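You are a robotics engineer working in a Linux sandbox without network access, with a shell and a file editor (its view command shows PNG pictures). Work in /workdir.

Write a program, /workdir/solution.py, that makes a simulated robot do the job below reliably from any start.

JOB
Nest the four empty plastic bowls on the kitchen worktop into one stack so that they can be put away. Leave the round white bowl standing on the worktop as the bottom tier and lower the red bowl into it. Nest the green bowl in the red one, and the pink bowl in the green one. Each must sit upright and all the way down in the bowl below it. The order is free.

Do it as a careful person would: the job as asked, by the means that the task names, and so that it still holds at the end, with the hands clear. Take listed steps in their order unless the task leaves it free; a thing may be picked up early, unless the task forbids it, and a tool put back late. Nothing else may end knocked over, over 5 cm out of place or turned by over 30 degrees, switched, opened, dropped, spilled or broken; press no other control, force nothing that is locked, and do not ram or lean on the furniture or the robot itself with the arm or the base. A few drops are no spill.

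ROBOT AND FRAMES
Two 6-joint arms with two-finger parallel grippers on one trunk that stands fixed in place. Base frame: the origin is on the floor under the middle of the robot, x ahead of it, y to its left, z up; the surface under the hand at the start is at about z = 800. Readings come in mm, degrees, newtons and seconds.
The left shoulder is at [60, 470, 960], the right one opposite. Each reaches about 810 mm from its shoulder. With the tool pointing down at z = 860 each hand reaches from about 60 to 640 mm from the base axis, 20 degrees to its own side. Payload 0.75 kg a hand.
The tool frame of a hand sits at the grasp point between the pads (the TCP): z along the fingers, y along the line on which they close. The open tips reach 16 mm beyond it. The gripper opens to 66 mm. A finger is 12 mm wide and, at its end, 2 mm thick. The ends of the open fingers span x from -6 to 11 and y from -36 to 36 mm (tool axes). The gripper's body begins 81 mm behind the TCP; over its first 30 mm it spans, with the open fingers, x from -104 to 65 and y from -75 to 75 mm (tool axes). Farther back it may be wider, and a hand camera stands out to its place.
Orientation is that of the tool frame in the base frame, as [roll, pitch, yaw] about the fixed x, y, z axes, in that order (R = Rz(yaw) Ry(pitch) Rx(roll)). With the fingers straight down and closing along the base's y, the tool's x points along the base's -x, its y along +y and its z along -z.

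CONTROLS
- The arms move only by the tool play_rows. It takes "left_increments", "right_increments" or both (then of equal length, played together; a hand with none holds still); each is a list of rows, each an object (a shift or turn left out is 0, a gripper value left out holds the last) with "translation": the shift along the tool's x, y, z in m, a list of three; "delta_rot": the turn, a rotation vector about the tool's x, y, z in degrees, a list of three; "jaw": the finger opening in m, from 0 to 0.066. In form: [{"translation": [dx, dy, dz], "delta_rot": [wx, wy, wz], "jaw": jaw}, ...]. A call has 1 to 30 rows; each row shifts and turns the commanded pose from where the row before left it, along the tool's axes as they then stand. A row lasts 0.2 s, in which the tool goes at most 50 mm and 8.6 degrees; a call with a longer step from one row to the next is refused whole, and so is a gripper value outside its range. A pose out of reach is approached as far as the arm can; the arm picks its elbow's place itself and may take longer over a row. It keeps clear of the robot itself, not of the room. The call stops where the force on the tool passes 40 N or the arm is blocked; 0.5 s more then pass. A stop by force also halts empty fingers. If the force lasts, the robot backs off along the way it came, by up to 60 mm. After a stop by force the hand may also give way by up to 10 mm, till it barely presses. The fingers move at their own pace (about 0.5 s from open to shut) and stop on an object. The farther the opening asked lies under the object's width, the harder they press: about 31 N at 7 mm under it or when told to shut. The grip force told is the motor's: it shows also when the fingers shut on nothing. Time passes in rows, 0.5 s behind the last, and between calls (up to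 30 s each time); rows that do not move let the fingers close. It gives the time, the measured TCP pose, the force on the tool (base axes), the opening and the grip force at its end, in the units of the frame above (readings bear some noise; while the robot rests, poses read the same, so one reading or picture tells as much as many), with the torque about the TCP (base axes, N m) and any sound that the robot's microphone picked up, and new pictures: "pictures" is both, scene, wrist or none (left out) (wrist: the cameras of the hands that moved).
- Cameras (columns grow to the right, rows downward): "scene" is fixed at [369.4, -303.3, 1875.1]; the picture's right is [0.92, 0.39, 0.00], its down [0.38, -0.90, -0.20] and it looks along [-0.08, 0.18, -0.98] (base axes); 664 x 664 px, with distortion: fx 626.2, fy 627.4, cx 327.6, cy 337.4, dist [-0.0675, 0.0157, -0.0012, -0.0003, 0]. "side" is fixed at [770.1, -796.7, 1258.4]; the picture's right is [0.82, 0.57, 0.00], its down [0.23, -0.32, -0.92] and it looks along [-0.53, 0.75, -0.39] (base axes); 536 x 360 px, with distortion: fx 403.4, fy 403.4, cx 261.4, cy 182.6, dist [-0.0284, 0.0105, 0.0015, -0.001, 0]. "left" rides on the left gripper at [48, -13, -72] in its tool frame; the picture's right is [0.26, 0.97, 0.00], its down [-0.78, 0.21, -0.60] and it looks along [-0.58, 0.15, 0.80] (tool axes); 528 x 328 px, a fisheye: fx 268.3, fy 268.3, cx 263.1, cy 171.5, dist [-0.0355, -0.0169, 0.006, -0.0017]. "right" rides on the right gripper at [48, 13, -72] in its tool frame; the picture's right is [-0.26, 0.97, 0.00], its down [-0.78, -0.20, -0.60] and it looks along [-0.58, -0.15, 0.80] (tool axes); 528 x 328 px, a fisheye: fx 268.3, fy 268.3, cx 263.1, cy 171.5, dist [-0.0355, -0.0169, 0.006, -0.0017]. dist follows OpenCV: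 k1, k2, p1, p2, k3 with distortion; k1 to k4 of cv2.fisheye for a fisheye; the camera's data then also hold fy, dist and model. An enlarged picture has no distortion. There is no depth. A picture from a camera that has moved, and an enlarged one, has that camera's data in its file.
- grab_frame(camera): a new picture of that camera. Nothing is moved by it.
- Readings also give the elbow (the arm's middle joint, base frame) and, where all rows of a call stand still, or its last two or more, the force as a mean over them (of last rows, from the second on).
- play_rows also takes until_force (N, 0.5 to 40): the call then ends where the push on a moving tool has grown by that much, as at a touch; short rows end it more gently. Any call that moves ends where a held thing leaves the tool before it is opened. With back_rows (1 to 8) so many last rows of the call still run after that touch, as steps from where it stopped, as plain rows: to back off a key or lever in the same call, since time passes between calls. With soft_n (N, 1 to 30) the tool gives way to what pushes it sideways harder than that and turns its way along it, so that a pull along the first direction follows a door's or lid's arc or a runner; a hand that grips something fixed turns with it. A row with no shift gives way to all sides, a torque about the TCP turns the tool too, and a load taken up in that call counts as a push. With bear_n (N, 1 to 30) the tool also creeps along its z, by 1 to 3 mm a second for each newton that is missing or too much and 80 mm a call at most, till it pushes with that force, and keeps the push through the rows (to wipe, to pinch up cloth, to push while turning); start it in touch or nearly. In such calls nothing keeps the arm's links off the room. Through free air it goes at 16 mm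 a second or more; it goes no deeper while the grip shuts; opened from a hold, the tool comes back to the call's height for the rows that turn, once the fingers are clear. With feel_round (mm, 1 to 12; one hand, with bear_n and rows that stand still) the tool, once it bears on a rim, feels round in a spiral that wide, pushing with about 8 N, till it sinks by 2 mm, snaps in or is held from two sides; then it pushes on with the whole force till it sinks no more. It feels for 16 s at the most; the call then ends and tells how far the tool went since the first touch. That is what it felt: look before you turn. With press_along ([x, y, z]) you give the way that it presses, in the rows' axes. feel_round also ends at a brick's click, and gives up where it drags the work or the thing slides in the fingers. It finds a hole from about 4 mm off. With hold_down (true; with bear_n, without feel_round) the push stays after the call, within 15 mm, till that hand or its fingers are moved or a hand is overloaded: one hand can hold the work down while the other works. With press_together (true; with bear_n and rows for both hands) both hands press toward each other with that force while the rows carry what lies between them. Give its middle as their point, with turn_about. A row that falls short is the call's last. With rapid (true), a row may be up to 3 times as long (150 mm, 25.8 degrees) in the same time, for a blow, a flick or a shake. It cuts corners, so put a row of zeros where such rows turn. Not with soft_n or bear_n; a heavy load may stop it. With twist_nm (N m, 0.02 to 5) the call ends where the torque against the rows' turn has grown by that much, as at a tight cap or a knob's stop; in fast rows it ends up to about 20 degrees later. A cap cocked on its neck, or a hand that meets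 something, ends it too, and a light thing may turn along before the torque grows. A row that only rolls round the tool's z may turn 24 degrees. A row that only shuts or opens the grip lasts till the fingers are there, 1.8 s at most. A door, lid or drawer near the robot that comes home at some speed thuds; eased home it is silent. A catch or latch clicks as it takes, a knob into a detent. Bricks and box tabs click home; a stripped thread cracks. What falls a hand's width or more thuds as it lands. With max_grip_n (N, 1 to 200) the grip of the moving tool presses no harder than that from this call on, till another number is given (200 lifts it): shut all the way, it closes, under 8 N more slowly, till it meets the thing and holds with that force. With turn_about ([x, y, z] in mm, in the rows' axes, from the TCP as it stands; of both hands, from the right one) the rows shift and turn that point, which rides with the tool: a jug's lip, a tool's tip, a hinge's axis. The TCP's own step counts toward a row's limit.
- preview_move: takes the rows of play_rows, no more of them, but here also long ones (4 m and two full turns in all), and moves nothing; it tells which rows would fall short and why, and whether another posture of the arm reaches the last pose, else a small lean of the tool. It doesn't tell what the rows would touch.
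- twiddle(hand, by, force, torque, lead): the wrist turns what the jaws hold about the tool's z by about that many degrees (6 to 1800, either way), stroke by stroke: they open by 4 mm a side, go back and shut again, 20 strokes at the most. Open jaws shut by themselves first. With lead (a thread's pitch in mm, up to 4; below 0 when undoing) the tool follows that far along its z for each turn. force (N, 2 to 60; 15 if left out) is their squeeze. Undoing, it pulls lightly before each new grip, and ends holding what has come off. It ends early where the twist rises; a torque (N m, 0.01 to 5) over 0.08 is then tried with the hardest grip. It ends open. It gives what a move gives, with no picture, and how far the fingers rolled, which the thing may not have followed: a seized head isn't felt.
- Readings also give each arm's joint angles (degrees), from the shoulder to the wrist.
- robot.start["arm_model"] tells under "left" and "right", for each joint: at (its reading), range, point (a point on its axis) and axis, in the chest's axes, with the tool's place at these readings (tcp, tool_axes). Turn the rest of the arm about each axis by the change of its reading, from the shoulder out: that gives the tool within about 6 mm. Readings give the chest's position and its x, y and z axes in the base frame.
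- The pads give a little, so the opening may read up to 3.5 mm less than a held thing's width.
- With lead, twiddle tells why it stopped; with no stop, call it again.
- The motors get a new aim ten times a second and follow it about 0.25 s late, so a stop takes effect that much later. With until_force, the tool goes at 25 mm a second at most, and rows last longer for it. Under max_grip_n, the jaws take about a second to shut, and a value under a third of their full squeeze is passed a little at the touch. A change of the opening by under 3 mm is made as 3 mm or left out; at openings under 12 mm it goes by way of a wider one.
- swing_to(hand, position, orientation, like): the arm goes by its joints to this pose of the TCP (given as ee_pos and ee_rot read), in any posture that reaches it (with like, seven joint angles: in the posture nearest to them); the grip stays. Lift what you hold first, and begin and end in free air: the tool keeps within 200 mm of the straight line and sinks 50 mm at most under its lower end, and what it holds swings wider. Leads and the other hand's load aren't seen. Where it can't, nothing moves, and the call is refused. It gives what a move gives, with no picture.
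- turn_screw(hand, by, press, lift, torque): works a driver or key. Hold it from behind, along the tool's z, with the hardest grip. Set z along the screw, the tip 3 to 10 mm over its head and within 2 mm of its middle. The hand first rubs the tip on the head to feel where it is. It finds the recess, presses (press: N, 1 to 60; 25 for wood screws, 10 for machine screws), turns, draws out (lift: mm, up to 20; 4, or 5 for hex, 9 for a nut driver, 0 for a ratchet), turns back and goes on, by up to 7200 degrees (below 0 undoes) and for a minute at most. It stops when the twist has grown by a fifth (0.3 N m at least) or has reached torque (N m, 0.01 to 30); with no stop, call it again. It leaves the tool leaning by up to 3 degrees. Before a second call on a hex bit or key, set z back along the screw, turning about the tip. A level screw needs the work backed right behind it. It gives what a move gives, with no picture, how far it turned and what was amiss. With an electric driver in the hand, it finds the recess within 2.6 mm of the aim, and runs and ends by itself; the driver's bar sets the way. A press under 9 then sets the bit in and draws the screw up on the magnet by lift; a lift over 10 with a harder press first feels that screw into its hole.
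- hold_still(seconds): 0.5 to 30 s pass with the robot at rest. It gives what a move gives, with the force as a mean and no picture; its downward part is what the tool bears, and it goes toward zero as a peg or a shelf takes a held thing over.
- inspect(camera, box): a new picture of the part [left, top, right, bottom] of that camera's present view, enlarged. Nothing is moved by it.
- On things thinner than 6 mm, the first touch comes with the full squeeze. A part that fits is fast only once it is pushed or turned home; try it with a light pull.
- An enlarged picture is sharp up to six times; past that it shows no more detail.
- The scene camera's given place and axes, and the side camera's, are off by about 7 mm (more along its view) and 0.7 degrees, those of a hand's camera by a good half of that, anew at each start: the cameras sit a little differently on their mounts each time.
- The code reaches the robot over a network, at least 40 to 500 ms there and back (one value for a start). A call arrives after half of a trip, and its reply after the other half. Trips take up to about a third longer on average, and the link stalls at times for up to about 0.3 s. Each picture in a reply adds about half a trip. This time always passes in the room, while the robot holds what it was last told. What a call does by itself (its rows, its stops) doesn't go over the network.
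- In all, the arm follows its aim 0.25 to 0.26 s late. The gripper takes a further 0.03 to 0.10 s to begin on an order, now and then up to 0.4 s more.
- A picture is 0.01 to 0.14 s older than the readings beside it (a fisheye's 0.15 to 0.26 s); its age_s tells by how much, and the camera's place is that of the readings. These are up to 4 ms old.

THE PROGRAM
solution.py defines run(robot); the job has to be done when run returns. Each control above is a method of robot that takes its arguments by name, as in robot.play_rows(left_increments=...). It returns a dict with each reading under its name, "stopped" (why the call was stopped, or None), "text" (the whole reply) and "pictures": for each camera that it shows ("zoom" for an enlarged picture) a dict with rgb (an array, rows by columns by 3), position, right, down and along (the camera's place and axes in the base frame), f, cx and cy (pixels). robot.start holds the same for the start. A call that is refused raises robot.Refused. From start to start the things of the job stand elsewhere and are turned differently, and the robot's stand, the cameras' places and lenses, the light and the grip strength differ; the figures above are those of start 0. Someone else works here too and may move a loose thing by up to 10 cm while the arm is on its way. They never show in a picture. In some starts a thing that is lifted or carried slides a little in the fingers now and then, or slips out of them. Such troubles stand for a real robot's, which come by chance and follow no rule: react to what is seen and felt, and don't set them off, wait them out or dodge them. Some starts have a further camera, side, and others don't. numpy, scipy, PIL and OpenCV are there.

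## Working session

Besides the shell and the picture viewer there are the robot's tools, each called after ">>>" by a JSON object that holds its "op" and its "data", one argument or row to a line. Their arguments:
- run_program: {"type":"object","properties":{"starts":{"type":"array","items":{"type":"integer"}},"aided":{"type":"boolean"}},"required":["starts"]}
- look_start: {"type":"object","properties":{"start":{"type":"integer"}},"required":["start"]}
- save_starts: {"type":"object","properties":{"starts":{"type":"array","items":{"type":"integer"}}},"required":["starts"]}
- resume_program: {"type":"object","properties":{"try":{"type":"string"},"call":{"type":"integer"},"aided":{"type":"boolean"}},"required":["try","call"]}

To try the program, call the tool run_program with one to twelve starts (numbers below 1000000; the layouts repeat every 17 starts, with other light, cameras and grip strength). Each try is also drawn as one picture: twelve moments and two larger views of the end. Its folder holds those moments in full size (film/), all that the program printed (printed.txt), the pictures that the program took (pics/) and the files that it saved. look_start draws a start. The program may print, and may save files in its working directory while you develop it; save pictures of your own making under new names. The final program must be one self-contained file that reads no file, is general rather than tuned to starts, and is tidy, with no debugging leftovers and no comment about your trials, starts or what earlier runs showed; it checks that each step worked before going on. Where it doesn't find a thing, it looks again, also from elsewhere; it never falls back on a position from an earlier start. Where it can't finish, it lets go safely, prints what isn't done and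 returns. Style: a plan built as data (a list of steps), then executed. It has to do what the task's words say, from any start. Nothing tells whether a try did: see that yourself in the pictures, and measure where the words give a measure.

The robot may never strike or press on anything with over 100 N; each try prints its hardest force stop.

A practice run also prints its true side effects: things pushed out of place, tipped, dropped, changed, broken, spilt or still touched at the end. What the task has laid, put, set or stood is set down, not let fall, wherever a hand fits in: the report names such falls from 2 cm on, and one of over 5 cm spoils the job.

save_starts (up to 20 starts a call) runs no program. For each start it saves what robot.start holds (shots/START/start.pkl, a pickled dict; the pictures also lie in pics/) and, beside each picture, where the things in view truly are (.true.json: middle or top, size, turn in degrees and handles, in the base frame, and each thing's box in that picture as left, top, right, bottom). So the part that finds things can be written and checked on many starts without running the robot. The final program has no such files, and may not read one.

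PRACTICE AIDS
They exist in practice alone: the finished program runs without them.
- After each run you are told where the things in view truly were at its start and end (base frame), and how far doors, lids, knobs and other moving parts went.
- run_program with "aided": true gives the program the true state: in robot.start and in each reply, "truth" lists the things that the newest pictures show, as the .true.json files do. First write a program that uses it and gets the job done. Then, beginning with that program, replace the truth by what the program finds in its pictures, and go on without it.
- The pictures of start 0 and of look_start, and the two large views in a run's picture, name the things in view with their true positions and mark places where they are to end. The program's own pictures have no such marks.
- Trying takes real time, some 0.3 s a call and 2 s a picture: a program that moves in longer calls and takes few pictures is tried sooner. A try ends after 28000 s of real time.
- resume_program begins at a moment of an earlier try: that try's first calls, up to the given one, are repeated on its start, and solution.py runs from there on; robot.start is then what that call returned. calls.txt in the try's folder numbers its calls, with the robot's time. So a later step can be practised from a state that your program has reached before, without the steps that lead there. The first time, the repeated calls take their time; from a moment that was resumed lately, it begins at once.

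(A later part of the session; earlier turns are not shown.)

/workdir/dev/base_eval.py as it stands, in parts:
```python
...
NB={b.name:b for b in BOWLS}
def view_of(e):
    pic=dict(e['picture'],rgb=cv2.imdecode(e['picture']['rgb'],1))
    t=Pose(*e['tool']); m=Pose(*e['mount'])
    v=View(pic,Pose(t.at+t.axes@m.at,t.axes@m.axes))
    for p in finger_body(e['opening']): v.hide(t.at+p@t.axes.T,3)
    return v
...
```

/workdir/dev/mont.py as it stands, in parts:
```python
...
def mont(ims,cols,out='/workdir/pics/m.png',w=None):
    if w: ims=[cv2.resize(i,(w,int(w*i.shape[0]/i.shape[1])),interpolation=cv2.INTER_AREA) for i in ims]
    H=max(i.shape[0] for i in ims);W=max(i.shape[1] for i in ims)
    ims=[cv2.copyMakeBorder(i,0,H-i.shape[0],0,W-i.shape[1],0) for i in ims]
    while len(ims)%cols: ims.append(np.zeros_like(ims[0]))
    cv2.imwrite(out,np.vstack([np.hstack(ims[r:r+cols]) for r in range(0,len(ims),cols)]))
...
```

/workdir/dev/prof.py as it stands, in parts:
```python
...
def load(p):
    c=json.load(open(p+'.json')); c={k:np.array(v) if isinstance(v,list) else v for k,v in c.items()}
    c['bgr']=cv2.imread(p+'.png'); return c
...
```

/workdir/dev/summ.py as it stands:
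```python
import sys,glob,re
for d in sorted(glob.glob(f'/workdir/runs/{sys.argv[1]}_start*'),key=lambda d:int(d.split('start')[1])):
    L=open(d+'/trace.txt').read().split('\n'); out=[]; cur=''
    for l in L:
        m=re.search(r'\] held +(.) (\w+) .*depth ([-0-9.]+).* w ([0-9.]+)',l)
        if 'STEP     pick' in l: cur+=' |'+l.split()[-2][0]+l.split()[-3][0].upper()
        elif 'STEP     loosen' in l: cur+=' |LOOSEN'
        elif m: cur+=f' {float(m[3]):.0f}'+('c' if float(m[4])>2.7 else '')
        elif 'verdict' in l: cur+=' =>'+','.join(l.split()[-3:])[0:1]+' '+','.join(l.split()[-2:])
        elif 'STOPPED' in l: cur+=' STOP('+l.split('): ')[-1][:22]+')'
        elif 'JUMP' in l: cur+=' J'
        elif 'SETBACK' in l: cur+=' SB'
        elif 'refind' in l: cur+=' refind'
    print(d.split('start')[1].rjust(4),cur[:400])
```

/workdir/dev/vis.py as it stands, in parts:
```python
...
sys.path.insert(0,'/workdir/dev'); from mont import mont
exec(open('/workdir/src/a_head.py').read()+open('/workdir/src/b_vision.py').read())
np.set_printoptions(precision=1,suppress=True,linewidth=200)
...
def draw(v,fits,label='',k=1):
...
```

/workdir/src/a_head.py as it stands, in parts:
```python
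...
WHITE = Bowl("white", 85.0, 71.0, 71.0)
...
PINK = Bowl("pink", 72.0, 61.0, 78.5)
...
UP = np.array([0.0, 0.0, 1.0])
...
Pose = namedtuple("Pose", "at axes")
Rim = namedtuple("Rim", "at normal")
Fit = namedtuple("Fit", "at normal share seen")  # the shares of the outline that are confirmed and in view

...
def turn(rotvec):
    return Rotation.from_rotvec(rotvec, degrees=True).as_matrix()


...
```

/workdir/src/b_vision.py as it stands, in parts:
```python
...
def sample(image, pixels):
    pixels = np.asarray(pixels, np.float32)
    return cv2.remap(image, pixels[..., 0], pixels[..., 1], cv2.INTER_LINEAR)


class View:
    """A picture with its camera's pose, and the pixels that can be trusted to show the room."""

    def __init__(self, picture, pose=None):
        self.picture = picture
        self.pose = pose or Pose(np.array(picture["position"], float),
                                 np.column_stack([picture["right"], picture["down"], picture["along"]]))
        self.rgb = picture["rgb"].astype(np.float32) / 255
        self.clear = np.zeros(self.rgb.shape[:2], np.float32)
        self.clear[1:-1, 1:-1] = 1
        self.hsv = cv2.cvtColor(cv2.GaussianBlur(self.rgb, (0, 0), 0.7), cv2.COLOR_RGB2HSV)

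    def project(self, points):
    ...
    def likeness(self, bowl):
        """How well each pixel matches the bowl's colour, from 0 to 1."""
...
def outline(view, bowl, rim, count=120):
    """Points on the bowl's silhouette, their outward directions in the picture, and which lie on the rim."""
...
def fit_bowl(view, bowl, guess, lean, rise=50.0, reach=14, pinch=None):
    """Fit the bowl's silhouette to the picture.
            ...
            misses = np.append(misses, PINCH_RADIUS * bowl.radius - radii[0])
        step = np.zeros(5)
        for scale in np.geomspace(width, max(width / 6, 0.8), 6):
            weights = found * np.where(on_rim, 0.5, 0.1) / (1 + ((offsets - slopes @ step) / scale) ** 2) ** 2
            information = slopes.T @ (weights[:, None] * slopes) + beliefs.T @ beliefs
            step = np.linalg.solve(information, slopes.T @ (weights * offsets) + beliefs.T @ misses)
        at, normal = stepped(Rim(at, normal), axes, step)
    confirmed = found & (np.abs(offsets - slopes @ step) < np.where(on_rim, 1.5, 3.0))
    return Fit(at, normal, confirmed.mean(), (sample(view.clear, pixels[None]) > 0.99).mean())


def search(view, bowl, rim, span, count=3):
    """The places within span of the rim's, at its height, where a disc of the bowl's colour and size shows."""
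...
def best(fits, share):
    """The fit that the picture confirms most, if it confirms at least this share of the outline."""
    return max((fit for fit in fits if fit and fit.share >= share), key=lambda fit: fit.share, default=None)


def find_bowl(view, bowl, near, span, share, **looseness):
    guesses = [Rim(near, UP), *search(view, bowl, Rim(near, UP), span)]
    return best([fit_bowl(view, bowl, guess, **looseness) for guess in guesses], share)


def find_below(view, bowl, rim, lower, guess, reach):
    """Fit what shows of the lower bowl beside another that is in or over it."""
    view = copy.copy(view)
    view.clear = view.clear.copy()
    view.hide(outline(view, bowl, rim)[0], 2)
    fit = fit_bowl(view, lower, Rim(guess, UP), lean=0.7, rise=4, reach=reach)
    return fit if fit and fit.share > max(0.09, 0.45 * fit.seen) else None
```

```bash
cd /workdir; python3 dev/summ.py 012; for s in 18 22 25 20 27; do echo == $s; grep -E '\] (after|verdict)' runs/012_start$s/trace.txt | tail -n +7 | cut -c1-170; done; echo == 30; grep -v ' mv ' runs/012_start30/trace.txt | grep -v found | sed -n '/pick right pink/,/SETBACK/p' | cut -c1-150 | head -24
```

```text
  15  |rR 27 26 refind 29 26 =>T -1.0,0.6 |gR 26c 26c 26c =>T -1.7,2.0 |pL 31 27 28 |pR 28 28 27 =>F 6.0,2.0 =>F 5.4,1.4 SB |LOOSEN 19c 19c =>T -1.2,2.3
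  16  |rR 28 29 33 =>T 0.1,2.5 |gR 25 26 refind 26 26 =>T -1.4,2.2 |pL 27 29 28 =>F 5.1,4.4 =>F 6.6,5.3 SB |LOOSEN 20c 22c =>T -1.0,0.7
  18  |rR 28 27 28 =>T -1.3,1.5 |gR 26 27 27 =>T -1.7,2.4 |pL 28 28 refind 31 30 =>F 3.7,2.9 =>F 5.9,2.1 SB |LOOSEN SB |LOOSEN SB
  19  |rR J 30 27 32 =>T -1.8,1.5 |gR J 29c 26c refind 26c 26c =>T -1.7,3.6 |pL 29c 30c 30c |pR 28 28 28 =>F 3.7,3.0 SB |LOOSEN 16c 18c =>T -1.1,0.9
  20  |rR 27 16 refind 12 13 =>T -0.7,0.3 |gR 28c 27c 27c =>T -1.6,1.5 |pL 26 20 14 |pR 29 24 22 refind 24 22 =>T 2.5,0.4
  22  |rR 29 30 30 =>T -0.7,0.7 |gR 24 21 20 =>T -1.6,1.9 |pL 27 27 refind 23 22 =>F 4.2,2.7 =>F 5.1,3.5 SB |LOOSEN SB |LOOSEN SB
  25  |rR 28c 27c 29c =>T -1.0,0.7 |gL 26 26 26 =>T -1.2,1.4 |pL 30c 29c refind 29c 29c =>F 7.5,8.2 =>F 7.9,9.2 SB |LOOSEN SB |LOOSEN SB
  27  |rR 29 31 28 =>T -1.8,0.2 |gL 27 26 28 |gR 27 29 refind 28 29 =>T -1.9,1.8 |pL 26 26 25 =>F 4.4,2.1 =>T 2.6,3.3
  30  |rR 33 24 refind 22 22 =>T -1.2,0.6 |gR J 28c 31c 30c =>T -1.8,2.1 |pL 26 27 26 |pR J J J J SB |pR 38c 34c 39c =>F 7.9,14.8 =>F 7.7,15.2 SB |LOOSEN 19 23 =>F 4.6,0.3 =>F 3.7,0.6 SB |LOOSEN 17 16 =>T -1.0,1.7
  31  |rR 29 25 25 =>T -1.0,1.3 |gR J 28 28 refind 27 25 =>T -1.4,1.7 |pL 30c 26c 24c =>F 5.8,4.1 =>F 7.1,4.4 SB |LOOSEN 21 19 =>T -1.5,1.8
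  33  |rR 25 14 15 =>T -1.4,0.5 |gL 27c 27c refind 28c 28c =>T -0.8,1.3 |pL 29 8 8 =>F 5.1,0.8 =>F 5.4,0.5 SB |LOOSEN 18c 20c =>T -1.4,2.0
  38  |rR 28c 29c refind 30c 25c =>T -0.7,0.2 |gR 28c 28c 28c =>F 5.4,8.8 =>F 5.9,9.1 SB |LOOSEN 12 12 =>T 2.0,0.4 |pL 28 29 28 |pR 30c 30c 28c =>F 9.2,7.5 =>F 5.2,7.0 SB |LOOSEN 16 16 =>T -1.1,0.8
== 18
[ 77 110.7] after    l pink  sh 0.71/0.81 at [ 400.3 -102.9  884.5] n [ 0.9 -2.8] err [-1.7 -0.9 -0.8] tilt 2
[ 77 110.7] after    l white sh 0.37/0.44 at [ 402.7 -102.   873.3] n [-0.2 -0.1] err [-1.3  2.   2.1] tilt 0 rel [-2.4 -1.  11.2] true [-2.  2. 14.]
[ 77 110.7] verdict  False 3.7 2.9
[ 79 113.4] after    l pink  sh 0.78/0.92 at [ 399.2 -104.7  885.9] n [ 1.6 -1.3] err [-2.8 -2.7  0.6] tilt 2
[ 79 113.4] after    l white sh 0.46/0.51 at [ 400.5 -105.7  872.4] n [-0.  0.] err [-3.5 -1.7  1.2] tilt 0 rel [-1.3  1.  13.4] true [-2.  2. 14.]
[ 79 113.4] verdict  False 5.9 2.1
[ 83 120.0] after    r pink  sh 0.73/0.82 at [ 404.5 -107.2  883.3] n [ 0.7 -1.9] err [ 2.5 -5.2 -2. ] tilt 2
[ 87 125.1] after    r pink  sh 0.70/0.81 at [ 405.  -107.1  882.5] n [ 0.4 -2.3] err [ 3.  -5.1 -2.8] tilt 2
== 22
[ 77 112.8] after    l pink  sh 0.80/0.88 at [446.2 -97.2 885.2] n [ 2.2 -1.6] err [ 0.2 -0.2  0.9] tilt 3
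[ 77 112.8] after    l white sh 0.36/0.42 at [447.8 -98.2 873.5] n [0.2 0. ] err [-1.2  0.8  2.3] tilt 0 rel [-1.7  1.  11.7] true [-3.  2. 13.]
[ 77 112.8] verdict  False 4.2 2.7
[ 79 115.6] after    l pink  sh 0.78/0.97 at [441.4 -98.4 882.9] n [ 3.3 -1.2] err [-4.6 -1.4 -1.4] tilt 3
[ 79 115.6] after    l white sh 0.48/0.60 at [ 442.9 -100.3  870.3] n [0.6 0.4] err [-6.1 -1.3 -0.9] tilt 0 rel [-1.5  1.9 12.6] true [-3.  2. 13.]
[ 79 115.6] verdict  False 5.1 3.5
[ 83 122.5] after    r pink  sh 0.68/0.76 at [450.  -99.2 883.5] n [ 0.7 -1.5] err [ 4.  -2.2 -0.7] tilt 3
[ 87 128.1] after    r pink  sh 0.68/0.75 at [449.7 -99.1 884.2] n [ 1.2 -1.4] err [ 3.7 -2.1 -0. ] tilt 3
== 25
[ 78 118.7] after    l pink  sh 0.57/0.96 at [397.3 -66.2 887.3] n [ 5.4 -6.2] err [ 0.3 -3.2  0.1] tilt 8
[ 78 118.7] after    l white sh 0.63/0.68 at [397.2 -68.2 872.3] n [ 0.5 -0.5] err [-2.8  0.8  1.1] tilt 0 rel [ 0.1  2.  15. ] true [-3.  6. 16.]
[ 78 118.7] verdict  False 7.5 8.2
[ 80 121.6] after    l pink  sh 0.72/0.98 at [392.3 -67.2 884.2] n [ 6.2 -6.7] err [-4.7 -4.2 -3. ] tilt 8
[ 80 121.6] after    l white sh 0.57/0.72 at [391.9 -69.9 868.8] n [ 1.  -0.2] err [-8.1 -0.9 -2.4] tilt 0 rel [ 0.3  2.7 15.4] true [-3.  6. 16.]
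[ 80 121.6] verdict  False 7.9 9.2
[ 84 128.3] after    r pink  sh 0.70/0.78 at [401.4 -69.9 883. ] n [ 3.8 -7.3] err [ 4.4 -6.9 -4.2] tilt 8
[ 88 133.9] after    r pink  sh 0.72/0.77 at [401.  -69.9 884.3] n [ 4.  -7.2] err [ 4.  -6.9 -2.9] tilt 8
== 20
[109 188.6] after    r pink  sh 0.77/0.82 at [ 580.5 -131.2  878. ] n [0.4 0.2] err [ 1.5 -6.2 -5.2] tilt 1
[109 188.6] after    r white sh 0.35/0.55 at [ 581.8 -129.9  868. ] n [-0.2  0.3] err [ 1.8 -6.9 -3.2] tilt 0 rel [-1.3 -1.3 10. ] true [-1. -2. 12.]
[109 188.6] verdict  True 2.5 0.4
== 27
[101 167.3] after    l pink  sh 0.83/0.85 at [520.7 -73.7 882.8] n [ 1.9 -0.8] err [ 1.7  4.3 -1.4] tilt 2
[101 167.3] after    l white sh 0.43/0.52 at [520.6 -76.2 870.9] n [0.3 0.1] err [ 0.6  4.8 -0.4] tilt 0 rel [ 0.2  2.5 11.9] true [-1.  3. 13.]
[101 167.3] verdict  False 4.4 2.1
[103 170.7] after    l pink  sh 0.78/0.85 at [516.4 -72.6 878.8] n [ 2.8 -1.8] err [-2.6  5.4 -5.4] tilt 2
[103 170.7] after    l white sh 0.42/0.73 at [516.1 -74.8 868.7] n [ 0.  -0.3] err [-3.9  6.2 -2.5] tilt 0 rel [ 0.2  2.2 10.1] true [-1.  3. 13.]
[103 170.7] verdict  True 2.6 3.3
== 30
[ 76 119.0] STEP     pick right pink None
[ 78 122.3] sight    r pink  sh 0.75/0.77 at [445.7  31.8 860. ] n [-0.2  0.2] err [-3.3 -1.2 -1.3] tilt 0
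[ 80 124.6] sight    r pink  sh 0.62/0.64 at [446.8  33.3 859. ] n [-0.6  0. ] err [-2.2  0.3 -2.3] tilt 0
[ 82 126.8] sight    r pink  sh 0.38/0.65 at [459.9  39.1 856.6] n [ 1.8 -0.5] err [10.9  6.1 -4.7] tilt 0
[ 82 126.8] JUMP     14.411390272414716 | r[ 450 -150  863]t0y-160 w[ 449 -152  871]t0y-88 g[ 450 -150  864]t0y-86 p[449  33 861]t0y-70
[ 85 131.0] sight    r pink  sh 0.63/0.72 at [449.8  31.  859.7] n [-0.6 -0.9] err [ 0.8 -2.  -1.6] tilt 0
[ 87 133.4] sight    r pink  sh 0.64/0.68 at [447.5  32.6 858.3] n [-1.6  1.4] err [-1.5 -0.4 -3. ] tilt 0
[ 89 135.6] sight    r pink  sh 0.43/0.68 at [459.1  38.7 856.5] n [ 2.2 -0.4] err [10.1  5.7 -4.7] tilt 0
[ 89 135.6] JUMP     13.437202965683555 | r[ 450 -150  863]t0y-160 w[ 449 -152  871]t0y-88 g[ 450 -150  864]t0y-86 p[449  33 861]t0y-70
[ 92 139.8] sight    r pink  sh 0.69/0.73 at [447.9  31.3 861.4] n [-1.   0.3] err [-1.1 -1.7  0.1] tilt 0
[ 94 142.2] sight    r pink  sh 0.62/0.64 at [447.5  33.3 858.3] n [-1.2 -0. ] err [-1.5  0.3 -2.9] tilt 0
[ 96 144.7] sight    r pink  sh 0.39/0.65 at [458.2  38.5 856.6] n [ 2.2 -0. ] err [ 9.2  5.5 -4.6] tilt 0
[ 96 144.7] JUMP     12.364396752227266 | r[ 450 -150  863]t0y-160 w[ 449 -152  871]t0y-88 g[ 450 -150  864]t0y-86 p[449  33 861]t0y-70
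[ 99 148.8] sight    r pink  sh 0.72/0.73 at [448.   32.1 861.6] n [-1.1 -0. ] err [-1.  -0.9  0.3] tilt 0
[101 151.3] sight    r pink  sh 0.63/0.64 at [447.3  33.4 858.3] n [-1.1  0.1] err [-1.7  0.4 -2.9] tilt 0
[103 153.7] sight    r pink  sh 0.40/0.63 at [462.1  39.5 854.6] n [ 1.5 -0.8] err [13.1  6.5 -6.7] tilt 0
[103 153.7] JUMP     16.645204559686697 | r[ 450 -150  863]t0y-160 w[ 449 -152  871]t0y-88 g[ 450 -150  864]t0y-86 p[449  33 861]t0y-70
[104 156.3] SETBACK  the pink bowl does not stay where it is | r[ 450 -150  863]t0y-160 w[ 449 -152  871]t0y-88 g[ 450 -150  864]t0y-86 p[449  33 861]
[108 163.0] STEP     pick right pink None
[110 166.9] sight    r pink  sh 0.73/0.75 at [446.6  30.9 859.6] n [-0.6  0.7] err [-2.4 -2.1 -1.6] tilt 0
[113 170.2] sight    r pink  sh 0.62/0.64 at [447.4  33.3 858.1] n [-0.9 -0.2] err [-1.6  0.3 -3.1] tilt 0
[115 172.5] sight    r pink  sh 0.38/0.63 at [447.9  33.7 858.8] n [0.8 0.4] err [-1.1  0.7 -2.5] tilt 0
[115 172.5] side     -15
[115 172.5] before shut [-0.1  0.  -0.6]
```

```bash
cd /workdir; cat > /tmp/s.py <<'EOF'
exec(open('/workdir/dev/base_eval.py').read().split('def one')[0])
ims=[]
for r,n,b in (('012_start18',83,WHITE),('012_start25',84,WHITE),('012_start30',82,PINK)):
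    L=pickle.load(open(f'/workdir/runs/{r}/log.pkl','rb'))
    E=[e for e in L if e['n']==int(n)]; v=view_of(E[0])
    ims.append(draw(v,[(NB[e['bowl']],e['fit'] and Fit(*e['fit'])) for e in E],f'{r} {n}'))
    ims.append(cv2.cvtColor((v.likeness(b)*255).astype(np.uint8),cv2.COLOR_GRAY2BGR))
mont(ims,2)
EOF
python3 /tmp/s.py
```

```text
(no output)
```

View /workdir/pics/m.png

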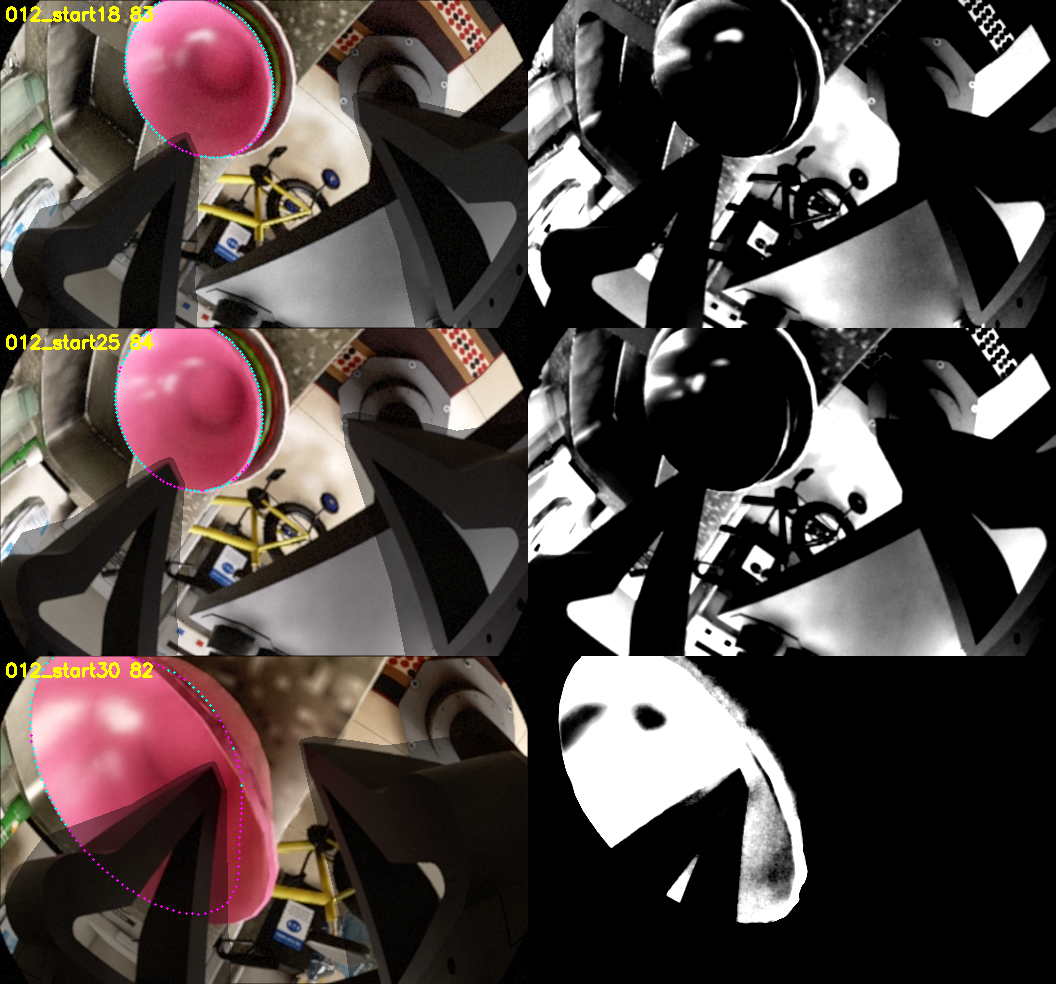

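```bash
cd /workdir; cat > dev/hues.py <<'EOF'
exec(open('/workdir/dev/base_eval.py').read().split('def one')[0])
def wb(rgb,clear,k=1.0):
    hsv=cv2.cvtColor(rgb,cv2.COLOR_RGB2HSV)
    w=(hsv[...,1]<0.5)*(hsv[...,2]>0.15)*(hsv[...,2]<0.97)*clear
    m=(rgb*w[...,None]).sum((0,1)); g=(m.mean()/m)**k
    return (rgb*g).astype(np.float32),g
def one(f):
    out=[]
    for e in pickle.load(open(f,'rb')):
        if e['tag']!='sight' or not e['fit'] or e['fit'][2]<0.55: continue
        b=NB[e['bowl']]; v=view_of(e); P,o,on=outline(v,b,Rim(*e['fit'][:2])); q=v.project(P)
        pin=(q[:,None]-o[:,None]*np.arange(2,9,2)[:,None]); pout=(q[:,None]+o[:,None]*np.arange(4,11,2)[:,None])
        row=[]
        rgb=cv2.GaussianBlur(v.rgb,(0,0),.7); r2,g=wb(rgb,v.clear)
        for im in (rgb,r2):
            hsv=cv2.cvtColor(im,cv2.COLOR_RGB2HSV)
            pi=np.round(pin[sample(v.clear,pin)>.99]).astype(int); h=hsv[pi[:,1],pi[:,0]]; h=h[h[:,1]>.25]
            po=np.round(pout[sample(v.clear,pout)>.99]).astype(int); ho=hsv[po[:,1],po[:,0]]
            row+=list(np.percentile((h[:,0]+180)%360-180,[10,50,90]))+[np.median(ho[:,1])]
        out.append((f.split('/')[-2],e['side'],b.name,row+[g[0],g[2]]))
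    return out
if __name__=='__main__':
    R=sum(Pool(8).map(one,sorted(sum([glob.glob(f'/workdir/runs/{r}_start*/log.pkl') for r in sys.argv[1:]],[]))),[])
    np.set_printoptions(precision=2)
    for name in ('pink','red','green'):
        A=np.array([r[3] for r in R if r[2]==name]); print(name,len(A))
        for p in (0,5,50,95,100): print('  ',p,np.percentile(A,p,axis=0))
    print([ (r[0],r[1],np.round(r[3][:3]).tolist(),np.round(r[3][4:7]).tolist()) for r in sorted([r for r in R if r[2]=='pink'],key=lambda r:-r[3][2])[:5]])
EOF
python3 dev/hues.py 007 009 011 012
```

```text
pink 179
   0 [ -54.48  -28.83  -17.72    0.26 -101.71  -54.77  -26.22    0.14    0.84    1.06]
   5 [-39.2  -23.97 -15.11   0.36 -88.35 -44.5  -23.04   0.2    0.85   1.08]
   50 [-27.5  -17.57 -10.82   0.46 -59.93 -32.91 -18.66   0.31   0.88   1.13]
   95 [-20.11 -11.43  -0.9    0.58 -44.38 -20.53  -9.46   0.45   0.92   1.22]
   100 [ -8.88  -6.2   17.16   0.63 -38.62 -16.74  17.53   0.59   0.95   1.3 ]
red 133
   0 [ -4.07   0.96   1.82   0.32 -15.25  -0.5    0.8    0.15   0.82   1.06]
   5 [ -1.09   1.28   2.67   0.36 -12.28   0.03   1.72   0.2    0.84   1.11]
   50 [ 0.86  2.85  5.34  0.45 -5.25  1.2   3.44  0.28  0.87  1.18]
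   95 [ 2.8   4.69 12.17  0.55 -1.97  3.03 11.08  0.37  0.92  1.25]
   100 [ 4.02  6.89 14.42  0.6   0.72  4.97 11.88  0.43  0.94  1.31]
green 144
   0 [60.03 69.54 74.82  0.34 68.53 79.08 84.35  0.18  0.84  1.07]
   5 [60.9  71.48 77.76  0.4  71.42 80.51 86.2   0.25  0.85  1.09]
   50 [70.83 76.8  81.89  0.52 78.88 83.8  87.89  0.39  0.9   1.16]
   95 [77.59 82.28 87.11  0.66 82.49 86.26 90.97  0.54  0.95  1.25]
   100 [80.01 85.9  89.47  0.82 83.59 87.   93.2   0.77  0.97  1.34]
[('012_start19', 'right', [-32.0, -22.0, 17.0], [-43.0, -27.0, 18.0]), ('009_start2', 'right', [-28.0, -12.0, 8.0], [-59.0, -21.0, 5.0]), ('012_start19', 'right', [-30.0, -14.0, 4.0], [-43.0, -18.0, 4.0]), ('012_start25', 'left', [-9.0, -6.0, 3.0], [-52.0, -31.0, -19.0]), ('012_start25', 'left', [-10.0, -7.0, 2.0], [-69.0, -33.0, -18.0])]
```

```bash
cd /workdir; cat > dev/fit_eval.py <<'EOF'
exec(open('/workdir/dev/base_eval.py').read().split('def one')[0])
def one(f):
    out=[]; rng=np.random.default_rng(2); bias={}
    for e in pickle.load(open(f,'rb')):
        b=NB[e['bowl']]; T=e['truth']; key=(e['side'],b.name)
        if b.name not in T or e['tag'] not in('sight','held') or T[b.name][1]>5: continue
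        true=T[b.name][0]; v=view_of(e); tool=Pose(*e['tool'])
        if e['tag']=='sight':
            if true[2]>800+b.height+3: continue
            stage=0 if e['opening']>60 else 1 if tool.at[2]>true[2]+12 else 2
            ref=bias.get(key) if stage else None
            near=true+(ref if ref is not None else 0)+rng.normal(size=3)*(2 if stage else 10)
            fit=find_bowl(v,b,near,140,0.2,lean=3 if stage else 8)
            if fit and stage<2: bias[key]=fit.at-true
            err=fit and fit.at-true-(ref if ref is not None else 0)
            out.append((f.split('/')[-2],e['n'],b.name,f's{stage}',fit and fit.share,err))
        elif e['fit']:
            pads=Pose(tool.at+3*tool.axes[:,0],tool.axes); g=Rim(e['fit'][0]+rng.normal(size=3)*[1,1,4],e['fit'][1])
            fit=best([fit_bowl(v,b,Rim(tool.at+turn(tool.axes[:,2]*t)@(g.at-tool.at),turn(tool.axes[:,2]*t)@g.normal),10,reach=20,pinch=pads) for t in (0,-14,14)],0.1)
            out.append((f.split('/')[-2],e['n'],b.name,'held',fit and fit.share,fit and fit.at-true-bias.get(key,0)))
    return out
if __name__=='__main__':
    R=sum(Pool(8).map(one,sorted(sum([glob.glob(f'/workdir/runs/{r}_start*/log.pkl') for r in sys.argv[1:]],[]))),[])
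    for name in ('red','green','pink'):
        for tag in ('s0','s1','s2','held'):
            Q=[r for r in R if r[2]==name and r[3]==tag]; ok=[r for r in Q if r[4]]
            S=np.array([r[4] for r in ok]); E=np.array([r[5] for r in ok]); n=np.linalg.norm(E,axis=1); w=ok[n.argmax()]
            print(f'{name:5s} {tag:4s} {len(ok)}/{len(Q)} share mean {S.mean():.2f} p5 {np.percentile(S,5):.2f} min {S.min():.2f} | err rms',np.sqrt((E**2).mean(0)),f'p95 {np.percentile(n,95):.1f} max {n.max():.1f}',w[0],w[1])
EOF
time python3 dev/fit_eval.py 011 012
python3 - <<'EOF'
p='/workdir/src/b_vision.py'; s=open(p).read()
s=s.replace('''class View:''','''def balanced(rgb):
    """The picture with the cast of its greyish parts set to that of mildly warm light."""
    _, saturation, value = np.moveaxis(cv2.cvtColor(rgb, cv2.COLOR_RGB2HSV), -1, 0)
    cast = rgb[(saturation < 0.5) & (value > 0.15) & (value < 0.97)].sum(0) + 1
    gains = np.array([1.08, 1.0, 0.93]) * cast.mean() / cast
    return (rgb * np.where(rgb > 0.98, gains.max(), gains)).astype(np.float32)


class View:''',1)
s=s.replace("cv2.cvtColor(cv2.GaussianBlur(self.rgb, (0, 0), 0.7), cv2.COLOR_RGB2HSV)","cv2.cvtColor(cv2.GaussianBlur(balanced(self.rgb), (0, 0), 0.7), cv2.COLOR_RGB2HSV)")
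open(p,'w').write(s)
EOF
echo; python3 dev/fit_eval.py 011 012
```

```text
red   s0   27/27 share mean 0.78 p5 0.66 min 0.62 | err rms [2.5 3.1 4.5] p95 11.6 max 13.4 011_start3 9
red   s1   27/27 share mean 0.74 p5 0.56 min 0.48 | err rms [3.4 8.1 3. ] p95 9.4 max 39.7 011_start7 11
red   s2   24/24 share mean 0.68 p5 0.59 min 0.54 | err rms [0.7 1.  0.6] p95 2.0 max 2.1 011_start2 13
red   held 75/75 share mean 0.27 p5 0.21 min 0.20 | err rms [2.6 3.  1.9] p95 8.1 max 8.8 012_start30 19
green s0   29/29 share mean 0.83 p5 0.73 min 0.72 | err rms [2.7 4.4 4.1] p95 12.4 max 13.4 012_start33 30
green s1   29/29 share mean 0.76 p5 0.67 min 0.63 | err rms [1.9 2.  1.4] p95 5.9 max 6.8 012_start27 36
green s2   27/27 share mean 0.71 p5 0.45 min 0.43 | err rms [5.7 5.2 3.1] p95 21.0 max 30.7 011_start14 36
green held 84/84 share mean 0.27 p5 0.21 min 0.19 | err rms [2.2 1.9 2.1] p95 5.9 max 7.3 012_start22 43
pink  s0   38/38 share mean 0.79 p5 0.68 min 0.64 | err rms [3.1 3.9 4.6] p95 11.3 max 12.4 011_start3 72
pink  s1   38/38 share mean 0.74 p5 0.62 min 0.58 | err rms [3.  4.5 2.8] p95 12.5 max 13.0 012_start30 62
pink  s2   38/38 share mean 0.64 p5 0.39 min 0.38 | err rms [5.  2.8 1.6] p95 16.6 max 18.7 012_start30 89
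pink  held 120/120 share mean 0.28 p5 0.22 min 0.19 | err rms [2.2 3.2 2.4] p95 8.5 max 12.4 012_start33 89

red   s0   27/27 share mean 0.75 p5 0.65 min 0.59 | err rms [2.5 3.1 4.5] p95 11.6 max 13.3 011_start3 9
red   s1   27/27 share mean 0.73 p5 0.55 min 0.47 | err rms [3.4 8.1 3. ] p95 9.2 max 39.9 011_start7 11
red   s2   24/24 share mean 0.68 p5 0.57 min 0.47 | err rms [0.8 1.  0.6] p95 2.1 max 2.8 012_start15 13
red   held 75/75 share mean 0.27 p5 0.22 min 0.21 | err rms [2.5 2.8 1.8] p95 7.3 max 8.7 012_start30 19
green s0   29/29 share mean 0.83 p5 0.73 min 0.72 | err rms [2.7 4.4 4.1] p95 12.5 max 13.4 012_start33 30
green s1   29/29 share mean 0.76 p5 0.66 min 0.62 | err rms [1.9 2.1 1.4] p95 5.9 max 6.8 012_start27 36
green s2   27/27 share mean 0.69 p5 0.45 min 0.37 | err rms [3.3 3.2 2.4] p95 4.2 max 24.3 012_start19 46
green held 84/84 share mean 0.27 p5 0.21 min 0.19 | err rms [2.2 1.8 2.2] p95 5.9 max 7.3 012_start22 43
pink  s0   38/38 share mean 0.79 p5 0.68 min 0.67 | err rms [3.  3.7 4.6] p95 10.8 max 12.2 011_start3 72
pink  s1   38/38 share mean 0.74 p5 0.62 min 0.60 | err rms [2.8 4.8 2.8] p95 12.9 max 14.1 012_start15 62
pink  s2   38/38 share mean 0.66 p5 0.43 min 0.41 | err rms [1.2 1.1 1.2] p95 3.8 max 4.3 011_start12 97
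pink  held 120/120 share mean 0.28 p5 0.22 min 0.21 | err rms [2.1 3.2 2.3] p95 7.8 max 11.5 012_start33 89
real	0m26.072s
user	0m49.574s
sys	0m0.781s
```

```bash
cd /workdir; cat > /tmp/s.py <<'EOF'
exec(open('/workdir/dev/base_eval.py').read().split('def one')[0])
ims=[]
for a in sys.argv[1:]:
    r,n=a.split(':')
    L=pickle.load(open(f'/workdir/runs/{r}/log.pkl','rb'))
    E=[e for e in L if e['n']==int(n)]; v=view_of(E[0])
    ims.append(draw(v,[(NB[e['bowl']],e['fit'] and Fit(*e['fit'])) for e in E],f'{r} {n}'))
    ims.append(cv2.cvtColor((v.likeness(NB[E[0]['bowl']])*255).astype(np.uint8),cv2.COLOR_GRAY2BGR))
mont(ims,2)
EOF
python3 /tmp/s.py 012_start19:46 011_start14:36; grep -E '^\[ 4[2-9]' runs/012_start19/trace.txt | cut -c1-140
```

```text
[ 42  71.6] sight    r green sh 0.79/0.87 at [436.6  60.4 853. ] n [-0.1 -0.4] err [ 0.6 -0.6 -2.8] tilt 0
[ 44  74.1] sight    r green sh 0.75/0.83 at [436.3  60.5 853.8] n [0.3 0.4] err [ 0.3 -0.5 -1.9] tilt 0
[ 46  76.6] sight    r green sh 0.44/0.79 at [437.6  63.6 855.6] n [1.1 0.1] err [ 1.6  2.6 -0.2] tilt 0
[ 46  76.6] side     0
[ 46  76.6] before shut [-2.6 -2.1 -0.2]
[ 49  80.6] shut     4.2 | r[ 464 -142  863]t0y-158 w[ 462 -143  871]t0y23 g[437  62 856]t0y-88 p[455 315 861]t0y-85
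```

View /workdir/pics/m.png

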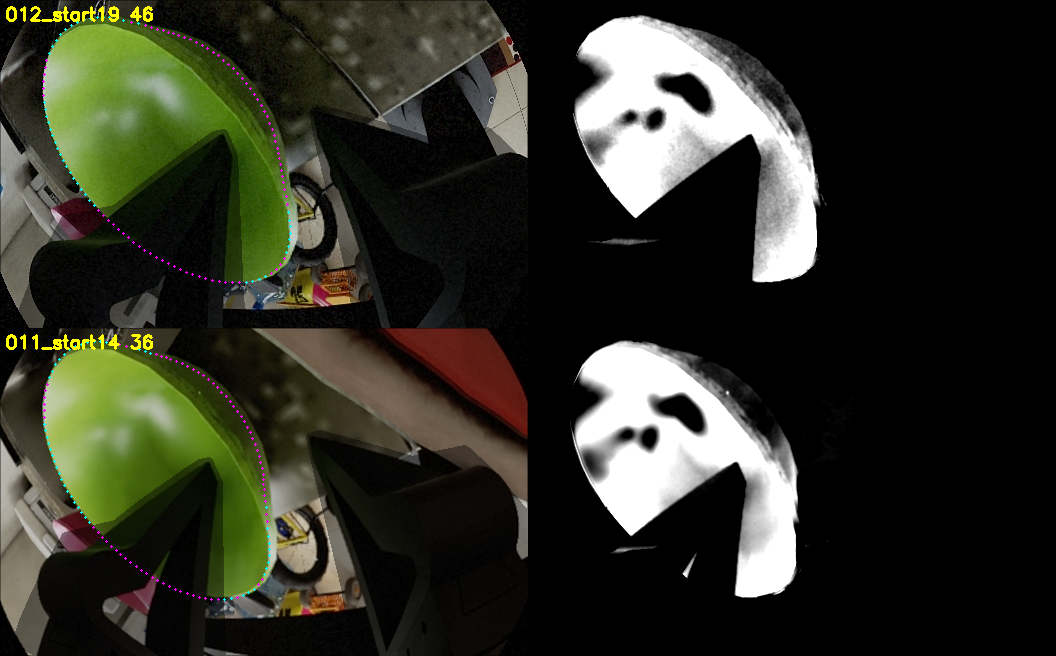

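```bash
cd /workdir; python3 - <<'EOF'
p='/workdir/src/b_vision.py'; s=open(p).read()
old=s[s.index("def find_bowl("):s.index("def find_below(")]
s=s.replace(old,'''def find_bowl(view, bowl, near, span, share, **looseness):
    """Fit the bowl where it is expected, unless the picture clearly favours another place within span."""
    expected = best([fit_bowl(view, bowl, Rim(near, UP), **looseness)], share)
    others = [fit_bowl(view, bowl, rim, **looseness) for rim in search(view, bowl, Rim(near, UP), span)]
    return best(others, 1.2 * expected.share if expected else share) or expected


''')
s=s.replace('''    return Fit(at, normal, confirmed.mean(), (sample(view.clear, pixels[None]) > 0.99).mean())
''','''    blending = sample(likeness, (pixels + 4 * outward)[None])[0] > 0.7
    in_view = sample(view.clear, pixels[None])[0] > 0.99
    return Fit(at, normal, confirmed.mean(), (in_view & (confirmed | ~blending)).mean())
''')
open(p,'w').write(s)
p='/workdir/src/a_head.py'; s=open(p).read()
s=s.replace("# the shares of the outline that are confirmed and in view","# the shares of the outline that are confirmed and can be seen")
open(p,'w').write(s)
EOF
python3 dev/fit_eval.py 011 012 | grep -v held;  python3 dev/base_eval.py 009 011 012;  python3 dev/after_eval.py 009 011 012
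```

```text
red   s0   27/27 share mean 0.75 p5 0.65 min 0.59 | err rms [2.5 3.1 4.5] p95 11.6 max 13.3 011_start3 9
red   s1   27/27 share mean 0.73 p5 0.55 min 0.47 | err rms [3.4 8.1 3. ] p95 9.2 max 39.9 011_start7 11
red   s2   24/24 share mean 0.68 p5 0.57 min 0.47 | err rms [0.8 1.  0.6] p95 2.1 max 2.8 012_start15 13
green s0   29/29 share mean 0.83 p5 0.73 min 0.72 | err rms [2.7 4.4 4.1] p95 12.5 max 13.4 012_start33 30
green s1   29/29 share mean 0.75 p5 0.66 min 0.62 | err rms [1.9 2.1 1.4] p95 5.9 max 6.8 012_start27 36
green s2   27/27 share mean 0.69 p5 0.44 min 0.37 | err rms [1.1 1.3 1.7] p95 4.0 max 4.3 011_start14 36
pink  s0   38/38 share mean 0.79 p5 0.67 min 0.62 | err rms [3.  3.7 4.6] p95 10.8 max 12.2 011_start3 72
pink  s1   38/38 share mean 0.74 p5 0.61 min 0.60 | err rms [3.  4.7 2.8] p95 12.6 max 13.0 012_start30 62
pink  s2   38/38 share mean 0.66 p5 0.43 min 0.41 | err rms [1.2 1.1 1.2] p95 3.8 max 4.3 011_start12 97
red   st0 white n 45 ok 45 share 0.20 min 0.13 seen 0.20 mean [-0.4 -1.   1. ] sd [2.1 1.4 1.1] max [5.5 3.4 2.1]
red   st1 white n 37 ok 37 share 0.18 min 0.12 seen 0.19 mean [-0.3  0.1  0.7] sd [1.5 0.9 0.7] max [4.1 2.4 3.2]
red   st2 white n 35 ok 34 share 0.19 min 0.10 seen 0.22 mean [-0.2  0.3  0.1] sd [1.5 1.5 2.8] max [ 3.9  5.4 14.9]
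green st0 top   n 60 ok 56 share 0.26 min 0.15 seen 0.27 mean [ 0.2 -2.1 -0. ] sd [1.5 2.4 1.7] max [3.4 6.4 5.1]
green st0 white n 60 ok 46 share 0.19 min 0.11 seen 0.19 mean [-0.4 -0.8 -0. ] sd [1.6 1.5 1.3] max [3.8 4.1 3.8]
green st1 top   n 39 ok 37 share 0.19 min 0.09 seen 0.24 mean [-0.9  1.7 -1. ] sd [3.2 3.  1.4] max [9.8 9.4 3.2]
green st1 white n 39 ok 38 share 0.18 min 0.11 seen 0.18 mean [ 0.2  0.2 -0.4] sd [1.2 0.8 1.3] max [2.9 1.9 3.1]
green st2 top   n 37 ok 14 share 0.18 min 0.12 seen 0.27 mean [-0.  -0.3 -0.2] sd [2.1 2.1 2. ] max [5. 5. 4.]
green st2 white n 37 ok 37 share 0.22 min 0.10 seen 0.24 mean [0.  0.5 0.2] sd [1.2 0.9 1.2] max [2.9 2.  2.7]
pink  st0 top   n 41 ok 37 share 0.26 min 0.18 seen 0.26 mean [-0.1  0.3 -0.6] sd [1.5 1.2 0.9] max [5.2 2.9 2.7]
pink  st0 white n 41 ok 37 share 0.20 min 0.13 seen 0.20 mean [-0.1  0.  -0.5] sd [1.7 1.  1. ] max [5.8 2.3 2.9]
pink  st1 top   n 36 ok 33 share 0.22 min 0.13 seen 0.25 mean [-0.4 -0.2  0.7] sd [2.2 1.9 0.8] max [6.7 7.  2.8]
pink  st1 white n 36 ok 35 share 0.18 min 0.13 seen 0.19 mean [ 0.2 -0.3  0.5] sd [1.2 0.7 0.7] max [2.6 1.7 2.5]
pink  st2 top   n 53 ok 43 share 0.18 min 0.09 seen 0.23 mean [ 1.3 -0.4 -0.4] sd [2.3 1.4 0.9] max [10.4  6.5  2.2]
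pink  st2 white n 53 ok 52 share 0.18 min 0.12 seen 0.21 mean [ 0.7 -0.5  0.8] sd [1.8 1.4 2.9] max [ 4.3  6.1 17.3]
red 36 
 mean [ 0.06 -1.    0.79  1.03 -0.99  2.58  0.79  1.01 -0.98  2.54  0.66  0.68] 
 min  [ 0.   -1.    0.68  0.27 -2.82  0.91  0.69  0.16 -2.75  0.84  0.49  0.5 ] 
 max  [ 1.   -1.    0.91  3.66  2.35  4.62  0.9   3.59  2.22  4.51  0.78  0.79]
green 34 
 mean [ 0.03 -1.44  0.86  2.08 -1.61  1.95  0.86  1.99 -1.51  1.88  0.65  0.67] 
 min  [ 0.   -1.5   0.74  1.25 -2.82  0.41  0.74  1.2  -2.3   0.4   0.47  0.48] 
 max  [ 1.   -0.5   0.98  4.12 -0.18  3.92  0.98  4.09 -0.17  3.75  0.8   0.82]
pink 28 
 mean [ 0.07 -0.5   0.79  1.6  -1.12  1.5   0.79  1.53 -1.05  1.51  0.5   0.58] 
 min  [ 0.   -0.5   0.65  0.33 -3.21  0.2   0.62  0.33 -1.87  0.17  0.34  0.48] 
 max  [ 1.   -0.5   0.92  3.32 -0.43  2.58  0.92  2.42 -0.4   2.54  0.71  0.75]
009_start0 27 red [ 1.   -1.    0.78  3.66  2.35  4.62  0.78  3.59  2.22  4.51  0.74  0.77]
009_start13 58 green [5.   2.5  0.73 4.55 2.39 2.33 0.73 4.46 2.3  2.34 0.68 0.69]
009_start4 50 green [13.    6.5   0.59 17.    9.36  5.27  0.57 12.38  4.8   2.46  0.6   0.62]
011_start13 99 pink [ 0.   -0.5   0.65  3.32 -3.21  2.24  0.62  2.27 -1.87  2.24  0.45  0.5 ]
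011_start13 157 pink [2.   6.5  0.64 4.27 7.86 3.79 0.69 1.52 5.39 2.91 0.42 0.44]
011_start14 56 green [ 0.   -1.5   0.87  4.12 -2.44  3.92  0.86  4.09 -2.19  3.75  0.56  0.67]
011_start2 94 pink [4.   2.5  0.66 2.02 2.01 1.98 0.68 1.84 1.69 1.91 0.38 0.43]
012_start15 97 pink [2.   6.5  0.72 2.14 6.17 2.59 0.71 1.93 5.86 2.47 0.4  0.45]
012_start15 99 pink [2.   6.5  0.82 1.38 5.61 1.73 0.82 1.4  5.43 1.64 0.4  0.47]
012_start15 103 pink [2.   6.5  0.73 2.33 6.2  2.64 0.72 2.03 5.82 2.41 0.4  0.47]
012_start16 77 pink [7.   7.5  0.63 5.08 6.16 2.   0.62 4.57 5.54 2.45 0.47 0.49]
012_start16 79 pink [7.   7.5  0.64 5.95 7.12 1.86 0.62 5.37 6.5  1.62 0.38 0.43]
012_start16 83 pink [7.   7.5  0.83 5.93 5.2  2.83 0.82 5.86 5.19 2.81 0.37 0.38]
012_start18 77 pink [2.   6.5  0.7  3.66 5.19 2.94 0.71 3.36 5.09 2.7  0.38 0.42]
012_start18 79 pink [2.   6.5  0.77 2.19 6.16 1.78 0.76 2.08 5.98 1.68 0.44 0.49]
012_start18 83 pink [ 2.    6.5   0.71  2.05 -1.39  3.91  0.73  2.12 -1.42  3.96  0.18  0.35]
012_start18 87 pink [ 2.    6.5   0.71  2.27 -2.94  4.66  0.71  2.2  -2.9   4.64  0.16  0.33]
012_start19 68 green [ 0.   -1.5   0.81  3.59 -2.13  3.73  0.8   3.53 -2.04  3.7   0.64  0.68]
012_start19 110 pink None
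012_start19 112 pink [4.   7.5  0.74 3.09 3.79 1.39 0.74 3.02 3.73 1.36 0.38 0.5 ]
012_start19 116 pink [4.   7.5  0.65 3.69 3.58 1.6  0.66 3.64 3.53 1.59 0.3  0.62]
012_start20 109 pink [1.   4.5  0.74 0.68 3.16 2.14 0.74 0.67 3.12 2.12 0.34 0.48]
012_start22 77 pink [3.   5.5  0.68 4.58 6.55 3.69 0.72 2.6  4.11 1.85 0.38 0.45]
012_start22 79 pink [3.   5.5  0.77 3.62 5.25 2.57 0.78 3.57 5.19 2.54 0.48 0.6 ]
012_start22 83 pink None
012_start22 87 pink None
012_start25 78 pink [8.   8.5  0.72 8.26 8.06 2.19 0.72 7.88 7.67 2.   0.61 0.65]
012_start25 80 pink [8.   8.5  0.81 7.29 4.07 0.76 0.82 7.17 3.86 0.76 0.43 0.79]
012_start25 84 pink [ 8.    8.5   0.7   8.24 -0.36  5.87  0.7   8.06 -0.24  5.78  0.21  0.34]
012_start25 88 pink [8.   8.5  0.72 8.28 0.5  5.29 0.72 8.12 0.54 5.24 0.18 0.32]
012_start27 101 pink [2.   5.5  0.79 2.23 4.45 2.5  0.79 2.17 4.42 2.48 0.42 0.52]
012_start27 103 pink [2.   5.5  0.76 3.52 2.16 2.14 0.8  3.39 1.94 1.98 0.42 0.75]
012_start30 129 pink [14.    8.5   0.76 15.05  8.86  4.07  0.76 14.7   8.3   3.85  0.56  0.6 ]
012_start30 131 pink [14.    8.5   0.77 15.19  8.07  2.94  0.78 14.76  7.9   3.23  0.53  0.55]
012_start30 135 pink [14.    8.5   0.74 14.86  8.09  3.25  0.74 14.53  7.82  3.31  0.53  0.59]
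012_start30 152 pink [0.   5.5  0.67 0.59 5.21 3.13 0.67 0.51 5.02 2.99 0.37 0.42]
012_start30 154 pink [0.   5.5  0.68 1.09 4.13 2.47 0.66 0.87 3.72 2.25 0.36 0.47]
012_start30 158 pink [0.   5.5  0.63 0.35 4.39 2.68 0.63 0.22 4.18 2.57 0.37 0.43]
012_start31 86 pink [6.   7.5  0.67 4.63 6.41 1.71 0.68 4.32 5.91 1.47 0.44 0.56]
012_start31 88 pink [6.   7.5  0.79 4.63 7.54 2.05 0.79 4.44 7.23 1.9  0.5  0.55]
012_start31 92 pink [6.   7.5  0.84 6.31 6.9  2.07 0.85 6.23 6.82 2.11 0.42 0.46]
012_start33 74 pink [1.   6.5  0.78 0.87 5.16 1.72 0.77 0.88 5.19 1.71 0.38 0.43]
012_start33 76 pink [1.   6.5  0.78 0.49 5.48 1.61 0.78 0.46 5.41 1.65 0.42 0.43]
012_start33 80 pink [1.   6.5  0.75 1.21 1.36 1.85 0.75 1.2  1.33 1.86 0.32 0.45]
012_start38 53 green [9.   5.5  0.69 8.97 5.71 0.56 0.69 8.77 5.45 0.73 0.67 0.73]
012_start38 55 green [9.   5.5  0.81 9.22 6.09 0.35 0.81 9.05 5.88 0.34 0.77 0.79]
012_start38 60 green [9.   5.5  0.61 9.   5.7  0.61 0.64 8.85 5.51 0.67 0.68 0.71]
012_start38 75 green [1.   2.5  0.97 0.5  2.08 0.35 0.97 0.48 2.06 0.35 0.74 0.77]
012_start38 118 pink [10.   11.5   0.81  8.21  9.86  1.83  0.81  8.01  9.38  1.68  0.47  0.58]
012_start38 120 pink [10.   11.5   0.84  7.47  6.54  0.59  0.82  6.91  5.79  0.57  0.39  0.68]
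012_start38 124 pink [10.   11.5   0.73  7.85  5.13  2.26  0.75  7.56  4.62  2.32  0.34  0.64]
```

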